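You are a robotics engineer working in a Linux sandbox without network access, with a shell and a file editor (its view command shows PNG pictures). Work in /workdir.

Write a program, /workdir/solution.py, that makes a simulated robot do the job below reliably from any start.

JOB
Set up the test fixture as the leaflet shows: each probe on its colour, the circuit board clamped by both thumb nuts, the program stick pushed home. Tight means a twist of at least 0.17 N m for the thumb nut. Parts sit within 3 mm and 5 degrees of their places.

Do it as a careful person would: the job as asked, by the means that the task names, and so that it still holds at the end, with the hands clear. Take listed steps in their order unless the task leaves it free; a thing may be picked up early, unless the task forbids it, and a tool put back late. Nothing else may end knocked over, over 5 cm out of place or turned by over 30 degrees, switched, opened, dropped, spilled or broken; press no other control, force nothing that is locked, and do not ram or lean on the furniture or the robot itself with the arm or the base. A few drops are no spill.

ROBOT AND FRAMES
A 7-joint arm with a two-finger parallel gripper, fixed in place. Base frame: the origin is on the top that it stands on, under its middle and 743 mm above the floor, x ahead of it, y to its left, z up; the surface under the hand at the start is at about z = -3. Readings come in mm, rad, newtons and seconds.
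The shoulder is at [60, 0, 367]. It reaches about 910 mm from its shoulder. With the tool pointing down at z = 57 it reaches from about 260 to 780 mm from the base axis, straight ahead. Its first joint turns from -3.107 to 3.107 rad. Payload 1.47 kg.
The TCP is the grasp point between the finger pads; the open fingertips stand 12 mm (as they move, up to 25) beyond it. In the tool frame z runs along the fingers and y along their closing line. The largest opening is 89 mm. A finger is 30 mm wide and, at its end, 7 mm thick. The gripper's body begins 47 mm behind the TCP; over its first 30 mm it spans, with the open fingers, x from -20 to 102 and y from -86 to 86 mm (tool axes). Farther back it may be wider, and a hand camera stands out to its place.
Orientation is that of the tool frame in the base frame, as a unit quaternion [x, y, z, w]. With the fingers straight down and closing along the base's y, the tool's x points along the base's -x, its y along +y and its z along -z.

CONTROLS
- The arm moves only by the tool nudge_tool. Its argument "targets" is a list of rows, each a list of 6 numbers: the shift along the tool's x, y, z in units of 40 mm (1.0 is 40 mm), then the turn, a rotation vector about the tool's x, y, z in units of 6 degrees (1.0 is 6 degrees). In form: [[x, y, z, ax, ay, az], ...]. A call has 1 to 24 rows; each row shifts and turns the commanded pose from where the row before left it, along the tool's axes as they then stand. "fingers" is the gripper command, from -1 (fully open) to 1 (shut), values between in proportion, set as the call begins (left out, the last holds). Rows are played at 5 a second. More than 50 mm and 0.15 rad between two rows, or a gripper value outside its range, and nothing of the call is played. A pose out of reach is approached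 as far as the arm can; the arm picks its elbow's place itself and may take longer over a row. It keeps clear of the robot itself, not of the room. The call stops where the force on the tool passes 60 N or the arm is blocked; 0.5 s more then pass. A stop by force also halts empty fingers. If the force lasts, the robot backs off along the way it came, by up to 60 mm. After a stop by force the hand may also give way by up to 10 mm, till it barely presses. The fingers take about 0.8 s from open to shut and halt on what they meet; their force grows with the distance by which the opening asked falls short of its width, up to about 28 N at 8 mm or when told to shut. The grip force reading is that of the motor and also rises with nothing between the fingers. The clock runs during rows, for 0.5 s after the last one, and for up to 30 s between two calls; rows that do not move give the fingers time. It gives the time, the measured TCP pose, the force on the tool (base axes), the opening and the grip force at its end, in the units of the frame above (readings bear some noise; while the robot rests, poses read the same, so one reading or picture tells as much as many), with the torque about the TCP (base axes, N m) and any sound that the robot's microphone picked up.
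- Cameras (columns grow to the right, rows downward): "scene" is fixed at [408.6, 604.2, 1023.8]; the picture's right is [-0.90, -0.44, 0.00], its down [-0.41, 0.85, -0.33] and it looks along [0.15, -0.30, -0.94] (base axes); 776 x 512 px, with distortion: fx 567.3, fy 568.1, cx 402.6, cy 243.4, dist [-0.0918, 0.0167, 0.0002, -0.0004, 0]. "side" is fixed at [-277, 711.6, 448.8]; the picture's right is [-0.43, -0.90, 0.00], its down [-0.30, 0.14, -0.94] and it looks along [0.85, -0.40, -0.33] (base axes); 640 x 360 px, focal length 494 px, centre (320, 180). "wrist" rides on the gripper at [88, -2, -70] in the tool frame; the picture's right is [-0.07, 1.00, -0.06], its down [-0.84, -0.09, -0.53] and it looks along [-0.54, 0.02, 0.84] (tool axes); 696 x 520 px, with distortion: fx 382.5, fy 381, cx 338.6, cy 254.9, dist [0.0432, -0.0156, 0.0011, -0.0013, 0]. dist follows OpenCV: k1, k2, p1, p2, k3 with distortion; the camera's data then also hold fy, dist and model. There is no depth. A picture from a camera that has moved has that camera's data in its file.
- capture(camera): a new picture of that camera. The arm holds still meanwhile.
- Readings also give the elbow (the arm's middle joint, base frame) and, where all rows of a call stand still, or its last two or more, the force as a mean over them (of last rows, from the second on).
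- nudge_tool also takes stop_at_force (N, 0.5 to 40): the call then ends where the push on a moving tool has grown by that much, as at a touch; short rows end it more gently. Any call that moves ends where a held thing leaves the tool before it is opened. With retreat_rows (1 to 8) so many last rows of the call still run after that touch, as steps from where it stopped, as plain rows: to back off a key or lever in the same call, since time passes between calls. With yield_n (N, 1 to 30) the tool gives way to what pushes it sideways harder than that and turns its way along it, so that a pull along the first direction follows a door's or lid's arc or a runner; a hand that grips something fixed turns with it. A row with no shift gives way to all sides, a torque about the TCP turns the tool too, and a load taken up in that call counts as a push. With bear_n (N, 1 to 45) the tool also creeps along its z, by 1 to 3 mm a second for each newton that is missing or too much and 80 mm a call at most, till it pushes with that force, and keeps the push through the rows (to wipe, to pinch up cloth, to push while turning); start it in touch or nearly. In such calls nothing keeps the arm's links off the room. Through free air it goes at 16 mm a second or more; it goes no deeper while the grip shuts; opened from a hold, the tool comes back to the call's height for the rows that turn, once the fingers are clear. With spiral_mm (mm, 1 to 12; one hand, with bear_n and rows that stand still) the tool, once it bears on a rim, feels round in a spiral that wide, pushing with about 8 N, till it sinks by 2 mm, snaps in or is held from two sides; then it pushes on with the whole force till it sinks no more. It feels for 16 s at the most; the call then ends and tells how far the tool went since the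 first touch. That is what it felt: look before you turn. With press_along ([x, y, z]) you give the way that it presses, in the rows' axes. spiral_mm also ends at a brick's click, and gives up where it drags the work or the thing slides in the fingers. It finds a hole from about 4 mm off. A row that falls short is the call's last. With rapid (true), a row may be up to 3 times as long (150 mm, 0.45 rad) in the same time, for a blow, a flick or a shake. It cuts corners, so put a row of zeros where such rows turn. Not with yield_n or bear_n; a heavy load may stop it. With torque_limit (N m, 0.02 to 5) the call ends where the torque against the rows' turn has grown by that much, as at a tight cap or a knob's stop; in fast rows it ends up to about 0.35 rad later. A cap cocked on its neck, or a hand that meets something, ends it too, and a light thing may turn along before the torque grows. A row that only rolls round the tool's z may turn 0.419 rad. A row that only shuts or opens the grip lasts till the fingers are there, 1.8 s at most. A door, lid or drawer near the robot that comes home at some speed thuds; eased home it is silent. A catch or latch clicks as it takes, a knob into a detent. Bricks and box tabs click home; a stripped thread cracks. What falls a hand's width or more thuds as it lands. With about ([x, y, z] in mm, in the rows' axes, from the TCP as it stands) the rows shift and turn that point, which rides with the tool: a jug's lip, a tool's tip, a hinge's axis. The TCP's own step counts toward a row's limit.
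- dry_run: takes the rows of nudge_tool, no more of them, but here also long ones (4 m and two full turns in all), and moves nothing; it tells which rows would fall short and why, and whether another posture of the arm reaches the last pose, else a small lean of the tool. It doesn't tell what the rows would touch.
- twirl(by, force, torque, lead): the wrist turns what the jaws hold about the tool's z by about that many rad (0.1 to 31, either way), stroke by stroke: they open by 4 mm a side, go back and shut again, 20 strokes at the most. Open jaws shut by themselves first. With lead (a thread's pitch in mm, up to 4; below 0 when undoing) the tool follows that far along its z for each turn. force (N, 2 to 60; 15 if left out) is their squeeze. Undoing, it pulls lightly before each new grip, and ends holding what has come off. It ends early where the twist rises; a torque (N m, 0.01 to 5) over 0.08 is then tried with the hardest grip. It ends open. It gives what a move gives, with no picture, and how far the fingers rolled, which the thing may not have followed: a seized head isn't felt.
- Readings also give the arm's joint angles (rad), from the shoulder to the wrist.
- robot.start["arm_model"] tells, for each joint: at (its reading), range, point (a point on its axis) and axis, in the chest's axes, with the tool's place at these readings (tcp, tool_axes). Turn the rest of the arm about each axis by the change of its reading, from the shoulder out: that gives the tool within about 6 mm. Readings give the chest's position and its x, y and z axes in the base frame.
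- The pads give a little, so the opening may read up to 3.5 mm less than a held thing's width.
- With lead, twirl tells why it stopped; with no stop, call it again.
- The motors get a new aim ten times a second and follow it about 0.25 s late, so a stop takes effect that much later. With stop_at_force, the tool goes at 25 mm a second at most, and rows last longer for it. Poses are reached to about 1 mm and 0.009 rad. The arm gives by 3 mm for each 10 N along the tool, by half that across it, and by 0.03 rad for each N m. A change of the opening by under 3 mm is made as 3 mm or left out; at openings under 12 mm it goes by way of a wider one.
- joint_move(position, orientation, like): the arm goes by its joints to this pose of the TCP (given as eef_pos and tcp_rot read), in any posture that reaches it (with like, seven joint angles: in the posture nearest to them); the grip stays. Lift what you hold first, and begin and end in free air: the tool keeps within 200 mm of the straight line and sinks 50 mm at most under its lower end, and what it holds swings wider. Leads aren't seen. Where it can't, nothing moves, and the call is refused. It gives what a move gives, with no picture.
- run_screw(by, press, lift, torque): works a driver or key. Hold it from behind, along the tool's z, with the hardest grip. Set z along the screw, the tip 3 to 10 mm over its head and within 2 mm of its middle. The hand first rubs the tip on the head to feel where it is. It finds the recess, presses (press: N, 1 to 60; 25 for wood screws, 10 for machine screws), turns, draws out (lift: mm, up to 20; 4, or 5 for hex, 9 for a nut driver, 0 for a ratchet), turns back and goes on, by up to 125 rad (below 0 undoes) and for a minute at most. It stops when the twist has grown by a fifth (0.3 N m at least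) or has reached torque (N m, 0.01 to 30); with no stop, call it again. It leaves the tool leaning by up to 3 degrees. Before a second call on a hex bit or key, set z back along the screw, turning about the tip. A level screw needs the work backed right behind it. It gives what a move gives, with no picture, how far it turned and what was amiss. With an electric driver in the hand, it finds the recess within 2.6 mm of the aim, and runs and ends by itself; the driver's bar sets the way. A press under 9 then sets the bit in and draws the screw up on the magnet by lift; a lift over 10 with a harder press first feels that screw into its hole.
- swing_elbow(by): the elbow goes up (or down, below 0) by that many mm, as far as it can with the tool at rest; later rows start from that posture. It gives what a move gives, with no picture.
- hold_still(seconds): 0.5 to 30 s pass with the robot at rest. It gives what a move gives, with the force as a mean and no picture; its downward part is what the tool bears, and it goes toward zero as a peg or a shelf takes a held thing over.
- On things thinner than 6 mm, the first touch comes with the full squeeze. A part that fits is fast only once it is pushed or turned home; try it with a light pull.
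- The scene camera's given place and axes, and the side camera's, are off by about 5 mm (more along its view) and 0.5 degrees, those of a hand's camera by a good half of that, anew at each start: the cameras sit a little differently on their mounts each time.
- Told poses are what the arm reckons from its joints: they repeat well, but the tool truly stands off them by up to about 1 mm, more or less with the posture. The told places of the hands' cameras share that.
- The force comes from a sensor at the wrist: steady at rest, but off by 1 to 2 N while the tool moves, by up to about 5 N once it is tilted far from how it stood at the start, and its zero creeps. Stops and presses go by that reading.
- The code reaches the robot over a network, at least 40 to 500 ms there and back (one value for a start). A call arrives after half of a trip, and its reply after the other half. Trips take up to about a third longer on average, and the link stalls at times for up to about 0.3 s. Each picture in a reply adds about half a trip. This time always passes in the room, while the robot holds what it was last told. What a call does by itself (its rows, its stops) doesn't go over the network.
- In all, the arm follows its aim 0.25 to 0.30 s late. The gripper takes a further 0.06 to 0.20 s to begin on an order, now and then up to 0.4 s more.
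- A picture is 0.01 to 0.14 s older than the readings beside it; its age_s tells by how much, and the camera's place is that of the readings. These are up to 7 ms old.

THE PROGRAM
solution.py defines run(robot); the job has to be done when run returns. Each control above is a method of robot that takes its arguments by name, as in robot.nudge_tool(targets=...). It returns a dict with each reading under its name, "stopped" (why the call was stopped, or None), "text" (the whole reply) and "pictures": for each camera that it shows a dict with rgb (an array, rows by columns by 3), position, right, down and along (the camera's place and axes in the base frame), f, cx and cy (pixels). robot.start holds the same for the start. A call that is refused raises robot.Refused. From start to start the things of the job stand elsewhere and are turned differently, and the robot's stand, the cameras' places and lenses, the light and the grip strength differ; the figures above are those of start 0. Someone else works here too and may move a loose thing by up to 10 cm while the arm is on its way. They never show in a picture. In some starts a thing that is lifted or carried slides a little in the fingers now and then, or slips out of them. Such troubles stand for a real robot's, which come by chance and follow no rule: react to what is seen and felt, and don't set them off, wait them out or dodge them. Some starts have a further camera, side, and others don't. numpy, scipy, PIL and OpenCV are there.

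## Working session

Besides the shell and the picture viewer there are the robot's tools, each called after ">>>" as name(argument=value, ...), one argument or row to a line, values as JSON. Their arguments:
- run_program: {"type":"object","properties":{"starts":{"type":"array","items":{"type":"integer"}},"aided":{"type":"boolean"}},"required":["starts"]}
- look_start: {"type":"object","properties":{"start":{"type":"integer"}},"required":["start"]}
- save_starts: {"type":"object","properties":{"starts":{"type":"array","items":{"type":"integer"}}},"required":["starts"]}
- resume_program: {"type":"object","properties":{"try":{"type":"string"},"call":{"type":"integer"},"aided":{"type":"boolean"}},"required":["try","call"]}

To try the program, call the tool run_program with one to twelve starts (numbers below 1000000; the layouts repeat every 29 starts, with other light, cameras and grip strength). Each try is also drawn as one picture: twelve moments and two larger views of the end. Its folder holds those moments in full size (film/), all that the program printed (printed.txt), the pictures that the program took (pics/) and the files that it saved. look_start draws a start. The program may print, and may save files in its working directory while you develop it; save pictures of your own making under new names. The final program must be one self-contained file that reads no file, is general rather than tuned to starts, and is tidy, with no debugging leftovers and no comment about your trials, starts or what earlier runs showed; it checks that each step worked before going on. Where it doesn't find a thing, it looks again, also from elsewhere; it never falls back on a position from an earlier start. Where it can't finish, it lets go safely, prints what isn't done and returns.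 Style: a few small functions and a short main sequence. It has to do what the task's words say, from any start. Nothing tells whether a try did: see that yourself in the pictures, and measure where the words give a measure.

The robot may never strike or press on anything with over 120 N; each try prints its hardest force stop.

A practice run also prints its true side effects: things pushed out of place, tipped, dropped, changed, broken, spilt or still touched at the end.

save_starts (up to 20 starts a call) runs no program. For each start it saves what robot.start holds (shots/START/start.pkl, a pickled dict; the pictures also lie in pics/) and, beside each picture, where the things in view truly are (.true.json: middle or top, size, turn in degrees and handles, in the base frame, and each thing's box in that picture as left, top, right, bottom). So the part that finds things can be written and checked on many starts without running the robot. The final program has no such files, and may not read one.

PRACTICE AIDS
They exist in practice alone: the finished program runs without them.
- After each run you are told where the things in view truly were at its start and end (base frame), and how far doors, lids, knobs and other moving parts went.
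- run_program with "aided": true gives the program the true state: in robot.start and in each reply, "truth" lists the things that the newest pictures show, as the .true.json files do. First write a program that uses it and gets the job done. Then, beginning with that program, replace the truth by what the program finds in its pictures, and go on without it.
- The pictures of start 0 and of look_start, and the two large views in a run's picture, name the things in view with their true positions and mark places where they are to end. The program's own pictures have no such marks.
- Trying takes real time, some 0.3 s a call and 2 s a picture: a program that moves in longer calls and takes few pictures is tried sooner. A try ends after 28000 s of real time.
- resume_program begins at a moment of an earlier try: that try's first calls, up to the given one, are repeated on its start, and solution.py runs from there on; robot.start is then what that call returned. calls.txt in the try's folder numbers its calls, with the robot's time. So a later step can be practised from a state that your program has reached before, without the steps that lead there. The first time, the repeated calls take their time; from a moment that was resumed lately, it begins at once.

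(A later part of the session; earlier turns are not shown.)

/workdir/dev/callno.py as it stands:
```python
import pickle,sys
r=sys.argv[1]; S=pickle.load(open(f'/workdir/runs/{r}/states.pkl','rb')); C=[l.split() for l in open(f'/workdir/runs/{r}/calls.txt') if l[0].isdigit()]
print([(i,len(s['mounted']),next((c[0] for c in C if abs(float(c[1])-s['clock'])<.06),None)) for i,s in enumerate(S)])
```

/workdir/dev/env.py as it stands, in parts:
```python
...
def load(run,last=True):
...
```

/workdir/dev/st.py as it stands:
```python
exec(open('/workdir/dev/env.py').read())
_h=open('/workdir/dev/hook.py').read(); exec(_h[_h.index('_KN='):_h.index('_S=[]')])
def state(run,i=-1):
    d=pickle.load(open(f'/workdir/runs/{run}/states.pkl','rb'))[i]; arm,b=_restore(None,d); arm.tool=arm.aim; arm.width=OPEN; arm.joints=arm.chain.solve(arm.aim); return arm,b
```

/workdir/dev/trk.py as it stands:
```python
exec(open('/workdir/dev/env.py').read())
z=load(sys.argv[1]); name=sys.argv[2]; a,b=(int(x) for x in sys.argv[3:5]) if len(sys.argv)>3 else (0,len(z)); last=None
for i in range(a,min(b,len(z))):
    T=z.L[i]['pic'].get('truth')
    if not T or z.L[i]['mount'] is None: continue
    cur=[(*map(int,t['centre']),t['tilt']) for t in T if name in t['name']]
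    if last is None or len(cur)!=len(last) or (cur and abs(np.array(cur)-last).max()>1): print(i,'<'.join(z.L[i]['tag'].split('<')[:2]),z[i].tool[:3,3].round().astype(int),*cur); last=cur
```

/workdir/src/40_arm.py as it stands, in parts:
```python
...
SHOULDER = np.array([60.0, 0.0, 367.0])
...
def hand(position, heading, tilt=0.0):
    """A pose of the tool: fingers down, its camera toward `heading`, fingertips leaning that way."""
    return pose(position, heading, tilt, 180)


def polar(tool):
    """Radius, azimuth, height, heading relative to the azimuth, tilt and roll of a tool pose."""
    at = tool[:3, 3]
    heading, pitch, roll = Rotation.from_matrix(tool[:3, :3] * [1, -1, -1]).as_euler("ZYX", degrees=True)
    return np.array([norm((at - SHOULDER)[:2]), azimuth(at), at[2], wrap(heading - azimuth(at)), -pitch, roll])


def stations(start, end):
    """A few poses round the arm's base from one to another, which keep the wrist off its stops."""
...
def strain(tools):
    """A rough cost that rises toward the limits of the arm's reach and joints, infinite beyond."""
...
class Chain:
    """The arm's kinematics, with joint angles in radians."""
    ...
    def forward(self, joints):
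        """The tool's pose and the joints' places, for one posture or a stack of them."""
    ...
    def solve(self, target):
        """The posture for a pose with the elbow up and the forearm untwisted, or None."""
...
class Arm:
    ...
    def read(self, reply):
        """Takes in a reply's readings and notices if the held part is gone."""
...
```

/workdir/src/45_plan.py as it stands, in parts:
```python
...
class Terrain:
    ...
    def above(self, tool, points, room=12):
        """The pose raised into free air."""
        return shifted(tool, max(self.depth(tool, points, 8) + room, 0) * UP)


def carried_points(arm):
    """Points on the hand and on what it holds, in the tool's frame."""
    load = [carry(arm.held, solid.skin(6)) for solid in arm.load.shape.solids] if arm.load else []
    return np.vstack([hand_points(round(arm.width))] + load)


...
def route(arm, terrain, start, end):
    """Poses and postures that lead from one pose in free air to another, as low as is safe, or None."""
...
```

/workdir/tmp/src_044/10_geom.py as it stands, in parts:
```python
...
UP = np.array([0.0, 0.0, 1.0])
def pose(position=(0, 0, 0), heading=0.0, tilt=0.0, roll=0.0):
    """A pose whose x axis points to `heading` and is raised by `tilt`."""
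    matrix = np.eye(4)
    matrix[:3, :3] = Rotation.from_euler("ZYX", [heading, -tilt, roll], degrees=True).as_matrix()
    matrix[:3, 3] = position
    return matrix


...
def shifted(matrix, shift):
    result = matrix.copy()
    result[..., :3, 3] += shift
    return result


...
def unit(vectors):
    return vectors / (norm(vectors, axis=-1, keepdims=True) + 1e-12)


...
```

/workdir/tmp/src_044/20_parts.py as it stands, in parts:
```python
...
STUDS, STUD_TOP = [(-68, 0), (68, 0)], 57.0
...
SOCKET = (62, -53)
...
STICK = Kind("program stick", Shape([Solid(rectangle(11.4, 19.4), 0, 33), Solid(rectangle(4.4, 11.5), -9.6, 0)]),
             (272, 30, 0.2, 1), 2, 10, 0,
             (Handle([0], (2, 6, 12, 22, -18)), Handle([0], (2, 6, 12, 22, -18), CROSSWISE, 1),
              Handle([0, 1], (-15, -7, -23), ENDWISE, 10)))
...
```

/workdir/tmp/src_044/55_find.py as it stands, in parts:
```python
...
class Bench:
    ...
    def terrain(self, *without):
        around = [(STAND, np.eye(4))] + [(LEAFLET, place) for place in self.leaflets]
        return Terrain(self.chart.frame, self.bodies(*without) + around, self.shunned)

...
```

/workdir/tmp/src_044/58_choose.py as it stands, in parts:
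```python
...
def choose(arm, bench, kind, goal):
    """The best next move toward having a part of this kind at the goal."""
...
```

>>> run_program(
  starts=[1053,1055,63,82,6],
  aided=true,
)

```text
start 1053: the program ran to its end; ended at 1722 s after 1132 calls; force stops 0; side effects: none; picture: runs/052_start1053/film.png
truly, at the start (base frame, mm): red probe middle [393.0, -131.0, 29.0], turned -105.0 degrees; yellow probe middle [461.0, -131.0, 29.0], turned -12.0 degrees; blue probe middle [424.0, -97.0, 29.0], turned -125.0 degrees; blue probe middle [399.0, -199.0, 29.0], turned 58.0 degrees; red probe middle [430.0, -165.0, 29.0], turned -173.0 degrees; yellow probe middle [362.0, -165.0, 29.0], turned 48.0 degrees; locating pin middle [388.0, -244.0, 32.0], turned 13.0 degrees; locating pin middle [331.0, -199.0, 33.0], turned -121.0 degrees; spacer sleeve middle [619.0, 88.0, 18.0], turned -43.0 degrees; spacer sleeve middle [447.0, 265.0, 8.0], turned 48.0 degrees; carrier plate middle [283.0, -55.0, 26.0], turned 16.0 degrees; circuit board middle [575.0, 292.0, 30.0], turned -92.0 degrees; clamp bridge middle [660.0, 239.0, 24.0], turned -117.0 degrees; thumb nut middle [637.0, 29.0, 19.0], turned 143.0 degrees; thumb nut middle [671.0, 152.0, 19.0], turned -10.0 degrees; program stick middle [730.0, 143.0, 17.0], turned -60.0 degrees
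truly, at the end (base frame, mm): red probe middle [414.0, 97.0, 39.0], turned -55.0 degrees; yellow probe middle [474.0, 118.0, 39.0], turned 40.0 degrees; blue probe middle [436.0, 77.0, 39.0], turned -31.0 degrees; blue probe middle [452.0, 139.0, 39.0], turned 159.0 degrees; red probe middle [455.0, 98.0, 39.0], turned -132.0 degrees; yellow probe middle [433.0, 118.0, 39.0], turned -13.0 degrees; locating pin middle [468.0, 148.0, 43.0], turned -17.0 degrees; locating pin middle [426.0, 60.0, 43.0], turned -140.0 degrees; spacer sleeve middle [398.0, 58.0, 42.0], turned -45.0 degrees; spacer sleeve middle [490.0, 158.0, 42.0], turned 129.0 degrees; carrier plate middle [443.0, 108.0, 52.0], turned 48.0 degrees; circuit board middle [444.0, 108.0, 60.0], turned 48.0 degrees; clamp bridge middle [444.0, 109.0, 69.0], turned -132.0 degrees; thumb nut middle [490.0, 158.0, 89.0], turned -168.0 degrees; thumb nut middle [398.0, 58.0, 89.0], turned 98.0 degrees; program stick middle [525.0, 118.0, 48.0], turned -131.0 degrees
Setback: the locating pin did not come up freely
Setback: the locating pin is not where it was seen
Setback: the locating pin is not in its place
Setback: the thumb nut slipped out of the fingers
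The fixture is set up.
real 2721 cpu 275 MB 628

start 1055: the program ran to its end; ended at 1662 s after 1007 calls; force stops 0; side effects: none; picture: runs/052_start1055/film.png
truly, at the start (base frame, mm): red probe middle [689.0, 115.0, 24.0], turned -27.0 degrees; yellow probe middle [826.0, 147.0, 26.0], turned -156.0 degrees; blue probe middle [780.0, 145.0, 26.0], turned 106.0 degrees; blue probe middle [734.0, 143.0, 26.0], turned 37.0 degrees; red probe middle [686.0, 191.0, 26.0], turned 167.0 degrees; yellow probe middle [732.0, 193.0, 26.0], turned -106.0 degrees; locating pin middle [771.0, 221.0, 28.0], turned -31.0 degrees; locating pin middle [823.0, 197.0, 30.0], turned 178.0 degrees; spacer sleeve middle [543.0, -85.0, 4.0], turned 131.0 degrees; spacer sleeve middle [475.0, 180.0, 16.0], turned 162.0 degrees; carrier plate middle [765.0, 7.0, 23.0], turned 15.0 degrees; circuit board middle [293.0, -22.0, 27.0], turned -177.0 degrees; clamp bridge middle [290.0, 68.0, 22.0], turned 163.0 degrees; thumb nut middle [511.0, 207.0, 16.0], turned 177.0 degrees; thumb nut middle [408.0, 151.0, 16.0], turned 84.0 degrees; program stick middle [390.0, 13.0, 15.0], turned 22.0 degrees
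truly, at the end (base frame, mm): red probe middle [556.0, -2.0, 36.0], turned -41.0 degrees; yellow probe middle [528.0, -3.0, 36.0], turned 54.0 degrees; blue probe middle [555.0, 28.0, 36.0], turned 115.0 degrees; blue probe middle [500.0, -5.0, 36.0], turned -42.0 degrees; red probe middle [526.0, 26.0, 36.0], turned 149.0 degrees; yellow probe middle [499.0, 25.0, 36.0], turned -61.0 degrees; locating pin middle [482.0, 0.0, 40.0], turned 81.0 degrees; locating pin middle [575.0, 32.0, 40.0], turned 129.0 degrees; spacer sleeve middle [460.0, 8.0, 40.0], turned 35.0 degrees; spacer sleeve middle [595.0, 15.0, 40.0], turned 122.0 degrees; carrier plate middle [528.0, 11.0, 49.0], turned -177.0 degrees; circuit board middle [528.0, 11.0, 58.0], turned -177.0 degrees; clamp bridge middle [528.0, 11.0, 66.0], turned -177.0 degrees; thumb nut middle [459.0, 8.0, 86.0], turned -165.0 degrees; thumb nut middle [595.0, 14.0, 87.0], turned -176.0 degrees; program stick middle [463.0, 61.0, 45.0], turned 3.0 degrees
Setback: the yellow probe slipped out of the fingers
Setback: the yellow probe has shifted too far in the fingers
The fixture is set up.
real 2365 cpu 179 MB 514

start 63: the program ran to its end; ended at 1591 s after 1016 calls; force stops 1, the hardest at 60 N; side effects: none; picture: runs/052_start63/film.png
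truly, at the start (base frame, mm): red probe middle [505.0, 448.0, 27.0], turned 108.0 degrees; yellow probe middle [541.0, 477.0, 27.0], turned 84.0 degrees; blue probe middle [612.0, 536.0, 27.0], turned 150.0 degrees; blue probe middle [537.0, 409.0, 27.0], turned 165.0 degrees; red probe middle [576.0, 506.0, 27.0], turned -112.0 degrees; yellow probe middle [644.0, 497.0, 27.0], turned -39.0 degrees; locating pin middle [608.0, 468.0, 31.0], turned -47.0 degrees; locating pin middle [573.0, 439.0, 31.0], turned -86.0 degrees; spacer sleeve middle [404.0, 336.0, 16.0], turned 127.0 degrees; spacer sleeve middle [456.0, 43.0, 5.0], turned 32.0 degrees; carrier plate middle [671.0, 347.0, 24.0], turned -134.0 degrees; circuit board middle [319.0, 43.0, 27.0], turned -141.0 degrees; clamp bridge middle [256.0, 119.0, 22.0], turned 29.0 degrees; thumb nut middle [331.0, 275.0, 17.0], turned 149.0 degrees; thumb nut middle [284.0, 212.0, 17.0], turned -154.0 degrees; program stick middle [258.0, 173.0, 15.0], turned 112.0 degrees
truly, at the end (base frame, mm): red probe middle [514.0, 213.0, 37.0], turned 98.0 degrees; yellow probe middle [492.0, 195.0, 37.0], turned 122.0 degrees; blue probe middle [495.0, 237.0, 37.0], turned 121.0 degrees; blue probe middle [470.0, 179.0, 36.0], turned 45.0 degrees; red probe middle [473.0, 219.0, 37.0], turned -138.0 degrees; yellow probe middle [452.0, 202.0, 37.0], turned -177.0 degrees; locating pin middle [452.0, 172.0, 41.0], turned 70.0 degrees; locating pin middle [509.0, 252.0, 41.0], turned -27.0 degrees; spacer sleeve middle [536.0, 250.0, 40.0], turned 96.0 degrees; spacer sleeve middle [430.0, 165.0, 40.0], turned -58.0 degrees; carrier plate middle [483.0, 208.0, 49.0], turned -141.0 degrees; circuit board middle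 [484.0, 208.0, 58.0], turned -142.0 degrees; clamp bridge middle [483.0, 207.0, 66.0], turned 38.0 degrees; thumb nut middle [536.0, 250.0, 87.0], turned -115.0 degrees; thumb nut middle [429.0, 165.0, 87.0], turned -17.0 degrees; program stick middle [401.0, 211.0, 46.0], turned 39.0 degrees
Setback: the red probe slipped out of the fingers
Setback: there is no clear way for the arm
Setback: there is no clear way for the arm
The fixture is set up.
real 2482 cpu 233 MB 525

start 82: the program ran to its end; ended at 1439 s after 942 calls; force stops 0; side effects: none; picture: runs/052_start82/film.png
truly, at the start (base frame, mm): red probe middle [2.0, -449.0, 25.0], turned 171.0 degrees; yellow probe middle [139.0, -465.0, 25.0], turned -55.0 degrees; blue probe middle [48.0, -454.0, 25.0], turned 56.0 degrees; blue probe middle [99.0, -410.0, 25.0], turned -7.0 degrees; red probe middle [8.0, -399.0, 25.0], turned -7.0 degrees; yellow probe middle [54.0, -404.0, 25.0], turned -7.0 degrees; locating pin middle [93.0, -459.0, 29.0], turned -30.0 degrees; locating pin middle [144.0, -392.0, 29.0], turned 38.0 degrees; spacer sleeve middle [470.0, -534.0, 14.0], turned 115.0 degrees; spacer sleeve middle [285.0, -503.0, 14.0], turned -168.0 degrees; carrier plate middle [96.0, -269.0, 22.0], turned -12.0 degrees; circuit board middle [560.0, -318.0, 26.0], turned -7.0 degrees; clamp bridge middle [550.0, -407.0, 20.0], turned -162.0 degrees; thumb nut middle [339.0, -491.0, 15.0], turned 159.0 degrees; thumb nut middle [420.0, -526.0, 15.0], turned 74.0 degrees; program stick middle [447.0, -473.0, 13.0], turned -127.0 degrees
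truly, at the end (base frame, mm): red probe middle [293.0, -292.0, 35.0], turned -119.0 degrees; yellow probe middle [345.0, -328.0, 35.0], turned -167.0 degrees; blue probe middle [289.0, -322.0, 35.0], turned 35.0 degrees; blue probe middle [348.0, -298.0, 35.0], turned 93.0 degrees; red probe middle [317.0, -324.0, 35.0], turned 44.0 degrees; yellow probe middle [321.0, -295.0, 35.0], turned 113.0 degrees; locating pin middle [366.0, -306.0, 39.0], turned 32.0 degrees; locating pin middle [269.0, -323.0, 39.0], turned 1.0 degrees; spacer sleeve middle [386.0, -317.0, 38.0], turned 135.0 degrees; spacer sleeve middle [251.0, -302.0, 38.0], turned -157.0 degrees; carrier plate middle [318.0, -310.0, 48.0], turned -7.0 degrees; circuit board middle [319.0, -309.0, 56.0], turned -7.0 degrees; clamp bridge middle [318.0, -309.0, 65.0], turned 173.0 degrees; thumb nut middle [251.0, -302.0, 85.0], turned -78.0 degrees; thumb nut middle [386.0, -318.0, 85.0], turned 118.0 degrees; program stick middle [374.0, -370.0, 44.0], turned -7.0 degrees
Setback: there is no clear way for the arm
The fixture is set up.
real 2200 cpu 169 MB 625

start 6: the program ran to its end; ended at 1540 s after 882 calls; force stops 0; side effects: none; picture: runs/052_start6/film.png
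truly, at the start (base frame, mm): red probe middle [790.0, 239.0, 26.0], turned 57.0 degrees; yellow probe middle [744.0, 245.0, 26.0], turned 28.0 degrees; blue probe middle [784.0, 190.0, 26.0], turned 105.0 degrees; blue probe middle [693.0, 200.0, 26.0], turned 173.0 degrees; red probe middle [706.0, 275.0, 24.0], turned 102.0 degrees; yellow probe middle [739.0, 195.0, 26.0], turned 109.0 degrees; locating pin middle [653.0, 255.0, 30.0], turned -91.0 degrees; locating pin middle [647.0, 205.0, 30.0], turned 119.0 degrees; spacer sleeve middle [597.0, 257.0, 15.0], turned 143.0 degrees; spacer sleeve middle [443.0, 253.0, 15.0], turned 30.0 degrees; carrier plate middle [704.0, 66.0, 23.0], turned -33.0 degrees; circuit board middle [225.0, 94.0, 27.0], turned -177.0 degrees; clamp bridge middle [253.0, 203.0, 21.0], turned -1.0 degrees; thumb nut middle [403.0, 296.0, 16.0], turned 158.0 degrees; thumb nut middle [353.0, 238.0, 16.0], turned -167.0 degrees; program stick middle [311.0, 151.0, 14.0], turned -175.0 degrees
truly, at the end (base frame, mm): red probe middle [469.0, 117.0, 36.0], turned 50.0 degrees; yellow probe middle [442.0, 120.0, 36.0], turned 160.0 degrees; blue probe middle [497.0, 113.0, 36.0], turned 104.0 degrees; blue probe middle [438.0, 90.0, 36.0], turned -127.0 degrees; red probe middle [493.0, 84.0, 36.0], turned 91.0 degrees; yellow probe middle [465.0, 87.0, 36.0], turned 127.0 degrees; locating pin middle [518.0, 115.0, 40.0], turned -48.0 degrees; locating pin middle [421.0, 99.0, 40.0], turned -104.0 degrees; spacer sleeve middle [400.0, 110.0, 39.0], turned 98.0 degrees; spacer sleeve middle [535.0, 93.0, 39.0], turned -48.0 degrees; carrier plate middle [467.0, 102.0, 49.0], turned 173.0 degrees; circuit board middle [468.0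, 102.0, 57.0], turned 173.0 degrees; clamp bridge middle [467.0, 101.0, 66.0], turned -7.0 degrees; thumb nut middle [535.0, 94.0, 86.0], turned -114.0 degrees; thumb nut middle [400.0, 110.0, 86.0], turned -154.0 degrees; program stick middle [412.0, 162.0, 45.0], turned -8.0 degrees
Setback: the hand met something on its way down
Setback: the program stick lies otherwise than planned for
The fixture is set up.
real 2393 cpu 117 MB 492
```

```bash
cd /workdir; python dev/lg.py '052_*' | grep -v "^\[[0-9]*\] == thumb nut [0-9. ]*True [0-9.]* | tw" | cut -c1-420
```

```text
## 052_start1053
[18] == secure locating pin 0.52 | lift 0.00 (0.1 -0.2 0) None
[20] !! the locating pin did not come up freely
[20] == secure locating pin 1.30 | seen (-1.5 4.3 0.8 0 0 0) 0.03 0.03 | seen (-4.9 0.9 -5.1 29.4 20.1 -10.3) 0.12 0.17
[22] !! the locating pin is not where it was seen
[62] == blue probe 2.42 True 345.70 | press (0.2 0 10.3) (-3.8 -0.5 10.2) | spiral (-1.5 -1.5 2.2)
[80] == locating pin 28.97 False 486.00 | seen (0.2 0.4 -0.1 1.6 0 -0.1) 0.39 0.37
[83] == locating pin 21.24 True 534.90 | seen (0.9 -0.5 1.4 -0.4 0 0) 0.38 0.36 | place 9.43 4.01 | inspect (-2.2 1.8 -1.6 0 0 0) 0.09
[89] !! the locating pin is not in its place
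[120] == carrier plate 1.99 True 858.40 | spiral (-0.2 -0.5 1.2)
[149] == thumb nut 0.20 True 1203.90 | SLIP the held thing left the tool; the commanded pose is now the measured one (546.7 8.4 54.8)
[151] !! the thumb nut slipped out of the fingers
[167] == thumb nut 0.20 True 1276.60 | pull 0.00 (4.4 1.4 -4.5) | tw1.90T | tw0.65T | tw0.37T | tw0.02T
[179] == program stick 29.04 False 1568.30 | hold 0.42>0.50[-0.3 0.3 -0.7 0.4 0.1 -4.7]
[182] == program stick 11.48 True 1619.90 | glide True 55.18 (-0.4 1 0 2.9 -0.2 -1.5 -0.2) | glide True 53.41 (-0.4 0.9 0 2.9 -0.2 -1.5 -0.2) | glide True 53.07 (-0.4 0.9 0 2.9 -0.2 -1.5 -0.2) | press (0.8 -0.2 10.1) (-1.5 -0.8 16.1) | spiral (1.9 -0.9 5.3) | heard snap | press (2.3 -0.8 1) (-0.2 -0.8 13.3)
## 052_start1055
[18] == red probe 0.52 True 71.70 | seen (0.7 0 -2.5 0 0 0) 0.59 0.53
[30] == yellow probe 0.99 True 201.70 | SLIP the held thing left the tool; the commanded pose is now the measured one (685.7 128.9 94.6)
[32] !! the yellow probe slipped out of the fingers
[54] == yellow probe 20.27 True 355.70 | hold 0.47>0.56[0.4 -0.1 0.7 -0.4 -12.4 0.1] | place inf 8.00
[58] !! the yellow probe has shifted too far in the fingers
[59] == yellow probe 19.14 True 447.20 | seen (0.2 -0.4 2.2 -0.6 0 0) 0.53 0.59 | hold 0.46>0.54[0.6 -0.2 1.0 -0.1 -5.0 -0.2]
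[77] == locating pin 6.95 True 619.60 | SPRAWL 205.06 (1.7 0.7 -1.1 2.7 0.7 0 0.8) | SPRAWL 204.73 (1.6 0.7 -0.9 2.7 0.7 -0.1 0.8) | SPRAWL 204.69 (1.6 0.7 -0.9 2.7 0.7 -0.1 0.8) | SPRAWL 205.89 (1.9 0.7 -1.2 2.7 0.7 0 0.7) | SPRAWL 180.03 (1.2 0.7 -0.9 2.4 0.4 0 0.8) | SPRAWL 180.03 (1.2 0.7 -0.9 2.4 0.4 0 0.8) | SPRAWL 178.22 (1 0.8 -0.7 2.3 0.4 -0.1 0.8) | SPRAWL 178.13 (1 0.8 -0.7 2.3 0.4 -0.1
[83] == locating pin 6.18 True 689.40 | SPRAWL 178.99 (1.1 0.8 -0.8 2.4 0.4 -0.1 0.8) | SPRAWL 176.20 (1.2 0.7 -1 2.4 0.4 0 0.7) | hold 0.22>0.37[-0.4 -0.2 -0.8 -0.6 -0.4 -0.1] | inspect (0.5 -0.1 0.2 -2.2 -4.2 0.2) 0.39
[113] == clamp bridge 0.09 True 963.90 | hold 0.41>0.69[0.2 -0.3 1.5 -0.1 -0.3 0.1]
[119] == thumb nut 0.22 True 1015.20 | pull 0.00 (3.4 2 -3.3) | tw19.02 | tw14.56
[141] == program stick 11.17 True 1558.70 | SPRAWL 173.84 (1.7 0.6 -0.8 2.5 1.1 -0.1 0.4) | glide True 173.84 (1.7 0.6 -0.8 2.5 1.1 -0.1 0.4) | heard snap | press (0.4 0 0.5) (-3.2 -1.5 16.9)
## 052_start6
[66] == spacer sleeve 1.24 True 555.50 | press (0.9 0.1 45.8) (-2.8 -1.2 11.9) | spiral (-0.4 -1.1 -1)
[72] == spacer sleeve 1.24 True 638.70 | press (1.2 0.6 46.1) (-2.9 -2.9 10.2) | spiral (0.6 0.3 0.7)
[78] == carrier plate 1.86 True 702.60 | hold 0.02>0.50[2.0 0.0 7.5 0.3 -0.5 -0.1] | press (0.4 0.5 42.7) (-2.6 -1 12.5) | spiral (-3.3 0.3 -0.1)
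[115] == program stick 11.97 True 1367.90 | hold 0.24>0.39[-9.4 0.0 3.6 0.3 2.9 0.1] | met (-1 -0.1 6.4) (-0.1 0.1 -0.1) (-6 -3 7) stopped in row 3: the force on the tool  (0.9 1 -0.1 1.5 -0.5 1.7 2.8)
[119] !! the hand met something on its way down | hold 0.17>0.21[-0.4 -0.1 -1.2 0.3 -4.8 0.2]
[120] == program stick 11.97 True 1450.10 | seen (1.6 -1.1 -15.3 0.4 0.7 5.5) 0.45 0.51
[122] !! the program stick lies otherwise than planned for
[122] == program stick 10.35 True 1459.20 | seen (-2 0.5 -3.3 -1 0.1 0) 0.65 0.67 | heard snap | press (0.3 0 0.9) (-1.3 0.3 14.9)
## 052_start63
[24] == red probe 1.96 True 133.60 | SLIP the held thing left the tool; the commanded pose is now the measured one (519 345.1 112.4)
[26] !! the red probe slipped out of the fingers | glide True 138.14 (1.6 -0.6 0.4 3.1 -0.5 0.7 1.9)
[93] == spacer sleeve 14.04 True 673.50
[94] !! there is no clear way for the arm
[94] == spacer sleeve 16.77 True 704.90 | SPRAWL 233.01 (1.7 1.5 -0.7 2.8 0.2 -1.6 1.1) | SPRAWL 232.99 (1.7 1.5 -0.7 2.8 0.2 -1.6 1.1) | SPRAWL 237.32 (1.8 1.4 -0.8 2.9 0.1 -1.6 1.1) | SPRAWL 237.19 (1.8 1.3 -0.9 2.9 0 -1.6 1.1) | glide True 237.19 (1.8 1.3 -0.9 2.9 0 -1.6 1.1) | SPRAWL 235.52 (1.7 1.3 -0.8 2.8 0.1 -1.6 1.1)
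[97] !! there is no clear way for the arm
[98] == spacer sleeve 18.80 True 783.00 | fixture (-1.1 -1.6 0.2 0) 0.65 | place 9.13 9.28
[116] == clamp bridge 0.04 True 951.00 | press (0.7 0 0.7) (-3.6 -0.1 9.7) | down (0.8 0 0.5) (-6.4 -1.4 14.7)
[133] == thumb nut 0.21 True 1227.20 | inspect (3.7 -2.5 -0.4 0 0 0) 0.55 | fixture (3.7 -0.7 -0.1 -1.4) 0.65 | tw1.85T | tw0.65T | tw0.00T
[144] == program stick 13.25 True 1490.50 | press (-0.7 0.8 6.5) (-3.2 1.2 16.3) | heard snap | STOP 1573.90 stopped in row 1: the force on the tool passed its limit at 60 N (the readings are from after the stop); the commanded p (401.8 31.7 91.4 -1.7 -0.1 0.1) (0.6 0.3 0 2.5 0 0.4 0)
## 052_start82
[18] == secure locating pin 0.51 | press (-0.5 0.2 10.5) (-1.7 2.9 9.8) | spiral (-1 2.5 1.9)
[57] == locating pin 4.06 True 400.60 | press (-0.1 0 9.1) (0.5 3.1 9.2) | spiral (-2.6 0.8 -1.4) | inspect (-2.9 0.6 -0.9 0 0 0) 0.57 | fixture (-2.5 -0.2 0.1 -0.2) 0.63
[63] == locating pin 5.70 True 476.90 | spiral (-3.5 1.5 1.2) | fixture (-1.6 0.2 -0.3 0.3) 0.62
[99] == thumb nut 0.19 True 754.20 | SPRAWL 165.30 (0.8 0.6 -1.8 2.6 0.8 0.9 2.9)
[118] == program stick 14.11 True 1219.00
[120] !! there is no clear way for the arm
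[136] == program stick 17.83 False 1304.10 | hold 0.56>0.68[-0.4 0.2 0.0 -0.3 1.0 -0.1] | press (0.4 -0.2 -1) (-2.9 4.7 17.9)
[139] == program stick 0.32 True 1383.00 | heard snap | press (0.3 0.1 0.4) (-1.9 3.1 12.1)
```

```bash
cd /workdir && grep -E "^\[(118|120|136)\]" runs/052_start82/log.txt | cut -c1-700; grep -E "^\[(93|94|97|98)\]" runs/052_start63/log.txt | sed -E 's/ \| SPRAWL [^|]*//g' | cut -c1-900; grep -E "^\[182\]" runs/052_start1053/log.txt | cut -c1-1100; grep "program stick" runs/039_start82/log.txt | cut -c1-300; python dev/callno.py 052_start82; python dev/callno.py 052_start63; python dev/trk.py 052_start82 'program stick' | tail -12
```

```text
[118] == program stick 14.11 True 1219.00 | seen (-1.2 -0.9 0.8 -0.2 0 0) 0.64 0.73 | deeper (-0.1 -0.1 -2.3) | grip 19.90 (-0.5 -0.6 1) | weight -0.39
[120] !! there is no clear way for the arm | fixture (-0.1 -1 0.3 0.3) 0.66
[136] == program stick 17.83 False 1304.10 | seen (0.7 -0.3 1.1 -0.6 0 0) 0.55 0.52 | deeper (-0.2 0 -4.1) | grip 20.40 (-0.5 0.8 3.5) | weight -0.12 | hold (0 0 0) (0 -0.7 0) 0.56 (-0.4 0.2 0) (-0.3 1 -0.1) 0.68 | press (0.4 -0.2 -1) (-2.9 4.7 17.9)
[93] == spacer sleeve 14.04 True 673.50
[94] !! there is no clear way for the arm
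[94] == spacer sleeve 16.77 True 704.90 | seen (-0.4 1.3 0.4 0.4 0 0) 0.57 0.54 | deeper (0.3 0.3 0.4) | grip 16.40 (0.5 0 0.2) | weight 0.11| SPRAWL 232.99 (1.7 1.5 -0.7 2.8 0.2 -1.6 1.1)| refused joint_move it found no way there; nothing moved (387.7 40.1 123.4 -0.7 60 -0.2) | swung refused: it found no way there; nothing moved (1.8 1.4 -0.8 2.9 0.1 -1.6 1.1) (0.7 0.8 0 2.9 0 -1.6 0)| glide True 237.19 (1.8 1.3 -0.9 2.9 0 -1.6 1.1)
[97] !! there is no clear way for the arm | hold (0.1 0.1 0) (0 0 0) 0.47 (0.2 0.2 0.1) (0 0.3 -0.2) 0.48
[98] == spacer sleeve 18.80 True 783.00 | seen (-0.3 0.7 -0.4 0.6 0 0) 0.55 0.53 | deeper (-0.4 -0.2 -1) | grip 16.80 (0.2 0.1 1.2) | weight -0.05 | hold (0.1 0.1 0) (0 0 0) 0.70 (1.9 0.3 -1.5) (0.1 1.4 -0.6) 0.71 | fixture (-1.1 -1.6 0.2 0) 0.65 | place 9.13 9.28 | press (0.5 0 51.2) (0.3 -0.4 0.1) | down (0.5 -0.5 9.7) (0.2 0 0) | inspect (-0.2 0.4 -0.4 0 0 0) 0.74
[182] == program stick 11.48 True 1619.90 | refused joint_move it found no way there; nothing moved (345.8 -8.4 89 8.4 49.9 0) | swung refused: it found no way there; nothing moved (-0.3 0.9 0 2.9 -0.2 -1.5 -0.2) (-0.3 1 0 2.8 -0.2 -1.6 -0.2) | glide True 55.18 (-0.4 1 0 2.9 -0.2 -1.5 -0.2) | refused joint_move it found no way there; nothing moved (345.7 -8.3 88.6 8.3 50 0) | swung refused: it found no way there; nothing moved (-0.4 0.9 0 2.9 -0.2 -1.5 -0.2) (-0.4 0.9 0 2.9 -0.3 -1.6 -0.2) | glide True 53.41 (-0.4 0.9 0 2.9 -0.2 -1.5 -0.2) | refused joint_move it found no way there; nothing moved (345.7 -8.3 88.6 8.3 50 0) | swung refused: it found no way there; nothing moved (-0.4 0.9 0 2.9 -0.2 -1.5 -0.2) (-0.3 0.8 0 2.9 -0.2 -1.5 -0.2) | glide True 53.07 (-0.4 0.9 0 2.9 -0.2 -1.5 -0.2) | seen (0.2 -0.8 -0.1 0.3 0 0) 0.66 0.74 | deeper (-0.1 -0.2 -1.6) | grip 19.80 (0 0.3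 1.3) | weight -0.10 | hold (0.1 -0.2 0.1) (0 0 0) 0.50 (0.3 -0.4 0.6) (-0.5 2.1 0) 0.49 | fixture (0.8 0.5 0.8 0) 0.52 | place 0.84 0.00 | press (0.8 -0.2 10.1) (-1.5 -0.8 16.1) | spiral (1.9 -0.9 5.3) | heard sna
[118] == program stick 14.08 True 1209.90 | seen (0.6 -0.3 0.7 -0.5 0 0) 0.67 0.72 | deeper (0.2 0.7 -3.9) | grip 19.90 (-0.5 -0.4 1.2) | weight -0.26 | hold (0.1 -0.3 0) (-0.1 0 0) 0.59 (0.1 -0.3 -0.1) (-0.3 0.2 -0.1) 0.59 | fixture (1 -0.3 1 -0.2) 0.53 | place 0.62 0.00 | heard snap | press (0.3 -
[(0, 0, '55'), (1, 0, '89'), (2, 1, '126'), (3, 2, '168'), (4, 3, '212'), (5, 4, '251'), (6, 5, '288'), (7, 6, '327'), (8, 7, '382'), (9, 8, '420'), (10, 9, '464'), (11, 10, '501'), (12, 11, '535'), (13, 12, '567'), (14, 13, '607'), (15, 14, '667'), (16, 15, '742'), (17, 15, '769')]
[(0, 0, '57'), (1, 0, '57'), (2, 1, '94'), (3, 2, '209'), (4, 3, '248'), (5, 4, '296'), (6, 5, '339'), (7, 6, '378'), (8, 7, '420'), (9, 8, '464'), (10, 9, '505'), (11, 10, '627'), (12, 11, '671'), (13, 12, '706'), (14, 13, '758'), (15, 14, '823'), (16, 15, '904'), (17, 15, '930')]
2 find_fixture<explore [ 287 -329  392] (447, -473, 13, 90)
138 put_aside<fetch [ 541 -474   68] (539, -497, 54, 1)
139 look_from<sights [ 539 -450  112] (538, -496, 32, 0)
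141 look_from<sights [ 314 -302  139] (314, -304, 122, 0)
142 sights<bring [ 373 -369   86] (373, -370, 68, 0)
143 look_from<sights [ 374 -321  107] (374, -370, 44, 1)
```

```bash
cd /workdir && cat > tmp/r.py <<'E'
exec(open('/workdir/dev/st.py').read())
run,i,kind=sys.argv[1],int(sys.argv[2]),globals()[sys.argv[3]]
arm,b=state(run,i)
seat=pose([*SOCKET,0],90) if kind is STICK else pose([*STUDS[1],0])
plan=choose(arm,b,kind,b.fixture@seat); print(plan.cost,plan.final)
first,last=plan.part.place@plan.grip,plan.goal@plan.grip
print(polar(first),arm.chain.solve(first)); print(polar(last),arm.chain.solve(last))
for dz in (16,25,50,70,100): print(dz,arm.chain.solve(shifted(first,dz*UP)),arm.chain.solve(shifted(last,dz*UP)))
print('to first',route(arm,b.terrain(),arm.tool,b.terrain().above(shifted(first,25*UP),carried_points(arm))) is not None)
b.loose.remove(plan.part); arm.load,arm.held,arm.grip,arm.width=kind,inv(plan.grip),plan.width,plan.width
arm.tool=arm.aim=shifted(first,16*UP); T=b.terrain(); P=carried_points(arm); arm.tool=arm.aim=T.above(arm.aim,P); arm.joints=arm.chain.solve(arm.tool)
end=T.above(shifted(last,25*UP),P)
print(route(arm,T,arm.tool,end) is not None)
for s in stations(arm.tool,end): print(polar(s),arm.chain.solve(s))
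E
python tmp/r.py 052_start82 17 STICK; python tmp/r.py 052_start63 10 SLEEVE
```

```text
14.10613194096329 True
[591.6  -51.    38.11  13.83  50.69   0.41] [-1.08  1.02  0.03  2.09 -0.42 -0.85 -0.01]
[499.94 -51.6   63.5  -45.57 -40.    -0.  ] [-1.12  0.95  0.06  1.44  0.35  1.36  0.44]
16 [-1.09  0.97  0.04  2.13 -0.42 -0.83 -0.  ] [-1.12  0.92  0.06  1.45  0.35  1.38  0.45]
25 [-1.09  0.94  0.04  2.15 -0.43 -0.82  0.  ] [-1.12  0.9   0.05  1.46  0.35  1.39  0.46]
50 [-1.1   0.86  0.04  2.19 -0.44 -0.79  0.02] [-1.12  0.85  0.05  1.47  0.35  1.43  0.47]
70 [-1.11  0.79  0.05  2.22 -0.46 -0.76  0.04] [-1.11  0.81  0.05  1.47  0.35  1.46  0.48]
100 [-1.12  0.7   0.05  2.26 -0.49 -0.7   0.08] [-1.11  0.76  0.04  1.47  0.35  1.51  0.49]
to first True
True
[568.69 -51.15  62.71  -1.02  28.02   0.3 ] [-0.88  0.69 -0.01  2.2   0.01 -0.25  0.01]
[545.77 -51.3   71.31 -15.87   5.35   0.2 ] [-0.88  0.63 -0.01  2.01 -0.04  0.41  0.32]
[522.86 -51.45  79.91 -30.72 -17.33   0.1 ] [-0.97  0.73  0.03  1.71  0.15  0.97  0.38]
[499.94 -51.6   88.5  -45.57 -40.    -0.  ] [-1.12  0.9   0.05  1.46  0.35  1.39  0.46]
20.963897085080937 False
[402.76   5.38  25.43 118.15  -9.23  -0.01] [ 0.41  0.54 -0.27  2.5  -0.19  0.06 -1.78]
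[433.25  41.18  36.97 -11.18  -5.    -0.  ] [0.71 0.55 0.01 2.27 0.03 0.41 0.16]
16 [ 0.35  0.47 -0.23  2.5  -0.36  0.12 -1.66] [0.71 0.5  0.01 2.29 0.03 0.44 0.16]
25 [ 0.3   0.43 -0.2   2.51 -0.42  0.15 -1.62] [0.71 0.47 0.01 2.29 0.03 0.46 0.16]
50 [ 0.21  0.34 -0.12  2.52 -0.47  0.23 -1.6 ] [0.71 0.4  0.01 2.3  0.03 0.53 0.16]
70 [ 0.18  0.27 -0.07  2.53 -0.44  0.29 -1.63] [0.71 0.35 0.   2.3  0.03 0.58 0.17]
100 [ 0.15  0.17 -0.03  2.55 -0.38  0.38 -1.69] [0.71 0.27 0.   2.3  0.03 0.66 0.17]
to first True
True
[418.    23.28  51.7   53.49  -7.11  -0.  ] [ 0.48  0.47 -0.05  2.35 -0.19  0.41 -0.73]
[433.25  41.18  61.97 -11.18  -5.    -0.  ] [0.71 0.47 0.01 2.29 0.03 0.46 0.16]
```

```bash
cd /workdir && grep -E "^\[(8[0-9]|9[0-9]|10[0-9])\]" runs/052_start63/log.txt | cut -c1-60; python tmp/r.py 052_start63 9 SLEEVE; sed -i 's/STUDS\[1\]/STUDS[int(sys.argv[4])]/' tmp/r.py; python tmp/r.py 052_start63 10 SLEEVE 0; sed -n '/^class Bench/,/^# ----/p' src/55_find.py
```

```text
[84] == spacer sleeve 1.18 True 567.30 | seen (0.1 0.2 -0.2 
[90] == spacer sleeve 20.96 False 616.60 | seen (-0.7 -0.1 1
[93] == spacer sleeve 14.04 True 673.50
[94] !! there is no clear way for the arm
[94] == spacer sleeve 16.77 True 704.90 | seen (-0.4 1.3 0.4
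[97] !! there is no clear way for the arm | hold (0.1 0.1 0)
[98] == spacer sleeve 18.80 True 783.00 | seen (-0.3 0.7 -0.
[104] == carrier plate 0.98 True 858.30 | seen (0.1 0.4 -0.1
1.1670394950682885 True
[482.32  44.46  35.81   3.5   -0.    -0.  ] [ 0.78  0.62 -0.    2.16 -0.    0.36 -0.06]
[409.78  23.9   59.62  -4.43  -0.    -0.  ] [ 0.42  0.41 -0.    2.45 -0.    0.28  0.08]
16 [ 0.78  0.57 -0.    2.17 -0.    0.39 -0.06] [ 0.42  0.36 -0.    2.46 -0.    0.32  0.08]
25 [ 0.78  0.55 -0.    2.18 -0.    0.41 -0.06] [ 0.42  0.33 -0.    2.47 -0.    0.35  0.08]
50 [ 0.78  0.48 -0.    2.19 -0.    0.47 -0.06] [ 0.42  0.25 -0.    2.47 -0.    0.42  0.08]
70 [ 0.78  0.43 -0.    2.2  -0.    0.52 -0.06] [ 0.42  0.19 -0.    2.47 -0.    0.48  0.08]
100 [ 0.78  0.35 -0.    2.2  -0.    0.59 -0.06] [0.42 0.11 0.   2.46 0.   0.57 0.08]
to first True
True
[409.78  23.9  128.62  -4.43  -0.    -0.  ] [ 0.42  0.19 -0.    2.47 -0.    0.48  0.08]
24.26515224424736 False
[402.76   5.38  25.43 118.15  -9.23  -0.01] [ 0.41  0.54 -0.27  2.5  -0.19  0.06 -1.78]
[433.25  41.18  36.97 -11.18  -5.    -0.  ] [0.71 0.55 0.01 2.27 0.03 0.41 0.16]
16 [ 0.35  0.47 -0.23  2.5  -0.36  0.12 -1.66] [0.71 0.5  0.01 2.29 0.03 0.44 0.16]
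25 [ 0.3   0.43 -0.2   2.51 -0.42  0.15 -1.62] [0.71 0.47 0.01 2.29 0.03 0.46 0.16]
50 [ 0.21  0.34 -0.12  2.52 -0.47  0.23 -1.6 ] [0.71 0.4  0.01 2.3  0.03 0.53 0.16]
70 [ 0.18  0.27 -0.07  2.53 -0.44  0.29 -1.63] [0.71 0.35 0.   2.3  0.03 0.58 0.17]
100 [ 0.15  0.17 -0.03  2.55 -0.38  0.38 -1.69] [0.71 0.27 0.   2.3  0.03 0.66 0.17]
to first True
True
[418.    23.28  51.7   53.49  -7.11  -0.  ] [ 0.48  0.47 -0.05  2.35 -0.19  0.41 -0.73]
[433.25  41.18  61.97 -11.18  -5.    -0.  ] [0.71 0.47 0.01 2.29 0.03 0.46 0.16]
class Bench:
    """What stands where: the fixture, the parts on it and off it, and the things round them."""

    def __init__(self, fixture, surveys=0):
        self.fixture, self.chart = fixture, Chart(fixture, (-430, -270), (430, 210))
        self.loose, self.mounted, self.furniture = [], [], []
        self.leaflets = [fixture @ pose([x, 105, TABLE]) for x in (-220, 220)]
        self.surveys, self.vacated = surveys, None      # the latter is where the held part came from
        self.doubts, self.shunned = [], []      # where parts were sought in vain, and tool poses that failed

    def parts(self, *without):
        return ([(kind.shape, self.fixture @ seat) for kind, seat in self.mounted]
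                + [(part.kind.shape, part.place) for part in self.loose if part not in without])

    def bodies(self, *without):
        """The shapes and poses of all that may hide a part."""
        return self.furniture + [(FIXTURE, self.fixture)] + self.parts(*without)

    def terrain(self, *without):
        around = [(STAND, np.eye(4))] + [(LEAFLET, place) for place in self.leaflets]
        return Terrain(self.chart.frame, self.bodies(*without) + around, self.shunned)

    def track(self, views):
        """Brings the fixture's pose up to date, since it is not fastened down."""
        place, score = self.fixture, 0
        for shift, tries in ((1.5, 700), (5, 2000), (14, 6000), (1.5, 700)):
            if score < 0.55:
                others = [(kind.shape, place @ seat) for kind, seat in self.mounted]
                found, _ = search(FIXTURE, views, place, [shift, shift, 0, 0, 0, shift / 3],
                                  others=others, rounds=6, tries=tries)
                found, agreed = fit(FIXTURE, views, found, [2, 2, 0.5, 0, 0, 1], others=others)
                if agreed > score + 0.03:
                    place, score = found, agreed
        note("fixture", untwist(inv(self.fixture) @ place)[[0, 1, 2, 5]], score)
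        if score < (0.25 if norm(place - self.fixture) < 1 else 0.35):
            raise Lost("the fixture is not where it was")
        self.fixture = place

    def update(self, views, step=None):
        """Finds everything that is not yet mounted anew, also on the guides of the step in hand."""
        survey = Survey(self.chart, views, self.doubts)
        mat = survey.mat()
        before = self.furniture + [(part.kind.shape, part.place) for part in self.loose]
        self.loose, self.furniture = [], [(MAT_SLAB, mat), (RESTS, mat)]
        if len(self.leaflets) > 1 and (leaflet := survey.leaflet()) is not None:
            self.leaflets = [leaflet]
        for kind in (PEG_RACK, HOLDER):
            floors, hints = self.chart.heights(self.bodies()), [place for shape, place in before if shape is kind.shape]
            self.furniture += [(kind.shape, place) for place in survey.find(kind, 1, floors, self.bodies(), hints)]
        behind = self.chart.heights([(LEAFLET, place) for place in self.leaflets]) > TABLE
        floors = np.where(ndimage.maximum_filter(behind, 7), np.inf, self.chart.heights(self.bodies()))
        for kind, count in KIT.items():
            count -= sum(kind is other for other, _ in self.mounted)
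            hints = [shifted(self.fixture @ step.seat, gap * UP) for gap in np.arange(0, max(kind.entry, 10))
                     if step and step.kind is kind] + [place for shape, place in before if shape is kind.shape]
            if count:
                self.loose += [Part(kind, place) for place in survey.find(kind, count, floors, self.bodies(), hints)]
```

```bash
cd /workdir && cat tmp/fuzz.py; cat > tmp/k.py <<'E'
exec(open('/workdir/dev/env.py').read())
ch=Chain(pickle.load(open('shots/9/start.pkl','rb')))
_,p=ch.forward(np.array([0,0,0,2.,0,0,0.])); print(norm(p[3]-p[1]),norm(p[5]-p[3]))
def cock(tools):
    along = tools[..., :3, 2]
    flange = tools[..., :3, 3] - 247 * along
    outward = unit((flange - SHOULDER) * [1, 1, 0])
    wrist = flange - 76 * unit(outward - (outward * along).sum(-1, keepdims=True) * along) - SHOULDER
    span=norm(wrist,axis=-1)
    slope=lambda v: np.arctan2((v*outward).sum(-1),-v[...,2])
    return slope(along)-slope(wrist)+np.arccos(np.clip((span + 34700 / span) / 702, -1, 1))+.22
rng=np.random.default_rng(0); R=[]
for _ in range(700):
    t=hand([rng.uniform(250,650),0,rng.uniform(20,160)],rng.uniform(-100,100),rng.uniform(15,77)); s=strain(t)
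    if np.isfinite(s):
        q=ch.solve(t); R.append([cock(t),s,*(q if q is not None else [np.nan]*7),*polar(t)[[0,3,4]]])
R=np.array(R)
for lo in np.arange(0,2.2,.1):
    m=R[(R[:,0]>lo)&(R[:,0]<lo+.1)]
    if len(m): ok=m[np.isfinite(m[:,2])]; print('%.1f n=%d none=%d'%(lo,len(m),len(m)-len(ok)),*( ('j6',np.percentile(ok[:,7],[0,50,100]),'|j3|',np.percentile(abs(ok[:,4]),[50,90,100])) if len(ok) else ()))
E
python tmp/k.py
```

```text
exec(open('/workdir/dev/st.py').read())
runs=[r.split('/')[-1] for p in ('039*','025*') for r in sorted(glob.glob('/workdir/runs/'+p))]
order=leaflet_order([RED,YELLOW,BLUE,BLUE,RED,YELLOW])
def case(seed):
    R=np.random.default_rng(seed); run=runs[R.integers(len(runs))]; k=R.choice([0,3,6,7,8,9,10,10,11,11,12,12,13,14,16,16])
    arm,bench=state(run,k+1); step=order[k][2]; kind=step.kind
    parts=[p for p in bench.loose if p.kind is kind]; part=parts[0]
    for p in parts[1:]: bench.loose.remove(p)
    bench.fixture=bench.fixture@pose([*R.normal(size=2)*3,0],R.normal()*2)
    mover=part if R.random()<.7 else bench.loose[R.integers(len(bench.loose))]
    T=bench.terrain(mover); skin=np.vstack([s.skin(3) for s in mover.kind.shape.solids])
    for _ in range(300):
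        L=lies(mover.kind)[1][1]; j=R.integers(len(L)) if R.random()<.4 else 0
        if mover.kind in PEGS: j=1
        if mover.kind is STICK: j=min(j,1)
        at=carry(inv(bench.chart.frame),mover.place[:3,3])[:2]+R.uniform(-90,90,2)
        if abs(at[0])>340 or not -205<at[1]<80: continue
        place=bench.chart.frame@pose([*at,MAT],R.uniform(0,360))@L[j]
        if T.depth(place,skin,1)<1: mover.place=place; break
    return run,arm,bench,step,mover,j
if __name__=='__main__':
  for seed in range(int(sys.argv[1]),int(sys.argv[2])):
    try: run,arm,bench,step,mover,j=case(seed)
    except IndexError: continue
    t=time.time(); log=[]; res='LOOP'
    for _ in range(6):
        try: p=choose(arm,bench,step.kind,bench.fixture@step.seat)
        except Lost as e: res='LOST'; break
        log.append((p.part.kind.name.split()[-1],round(float(p.cost))))
        if p.final: res='ok'; break
        bench.shunned.append(p.part.place@p.grip); p.part.place=p.goal
    print(seed,res,run,step.kind.name,'moved',mover.kind.name.split()[-1],j,log,round(time.time()-t),flush=True)
297.7107762530797 351.1890441422446
0.0 n=34 none=0 j6 [-1.6  -0.02  0.48] |j3| [0.21 0.96 1.07]
0.1 n=34 none=0 j6 [-1.48 -0.1   0.38] |j3| [0.27 0.94 1.01]
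0.2 n=37 none=1 j6 [-1.6  -0.33 -0.  ] |j3| [0.16 0.8  0.87]
0.3 n=34 none=0 j6 [-1.27 -0.41 -0.1 ] |j3| [0.1  0.67 0.85]
0.4 n=24 none=0 j6 [-1.3  -0.67 -0.41] |j3| [0.08 0.18 1.03]
0.5 n=23 none=0 j6 [-1.6  -0.71 -0.37] |j3| [0.08 0.26 0.46]
0.6 n=18 none=0 j6 [-1.6  -0.89 -0.66] |j3| [0.06 0.17 0.89]
0.7 n=23 none=1 j6 [-1.6  -1.01 -0.72] |j3| [0.05 0.15 0.17]
0.8 n=15 none=0 j6 [-1.48 -0.88 -0.71] |j3| [0.04 0.18 0.91]
0.9 n=7 none=0 j6 [-1.13 -1.01 -0.94] |j3| [0.01 0.03 0.03]
1.0 n=11 none=0 j6 [-1.28 -1.09 -1.03] |j3| [0.01 0.04 0.07]
1.1 n=9 none=0 j6 [-1.48 -1.21 -1.1 ] |j3| [0.02 0.08 0.1 ]
1.2 n=5 none=0 j6 [-1.37 -1.29 -1.23] |j3| [0.02 0.05 0.07]
1.3 n=11 none=0 j6 [-1.6  -1.38 -1.33] |j3| [0.02 0.1  0.14]
1.4 n=6 none=0 j6 [-1.6  -1.46 -1.42] |j3| [0.02 0.05 0.07]
1.5 n=10 none=0 j6 [-1.6  -1.58 -1.51] |j3| [0.03 0.1  0.11]
1.6 n=2 none=0 j6 [-1.6 -1.6 -1.6] |j3| [0.1  0.18 0.2 ]
1.7 n=4 none=0 j6 [-1.6 -1.6 -1.6] |j3| [0.32 0.47 0.5 ]
1.8 n=4 none=0 j6 [-1.6 -1.6 -1.6] |j3| [0.49 0.64 0.66]
1.9 n=1 none=0 j6 [-1.6 -1.6 -1.6] |j3| [0.47 0.47 0.47]
```

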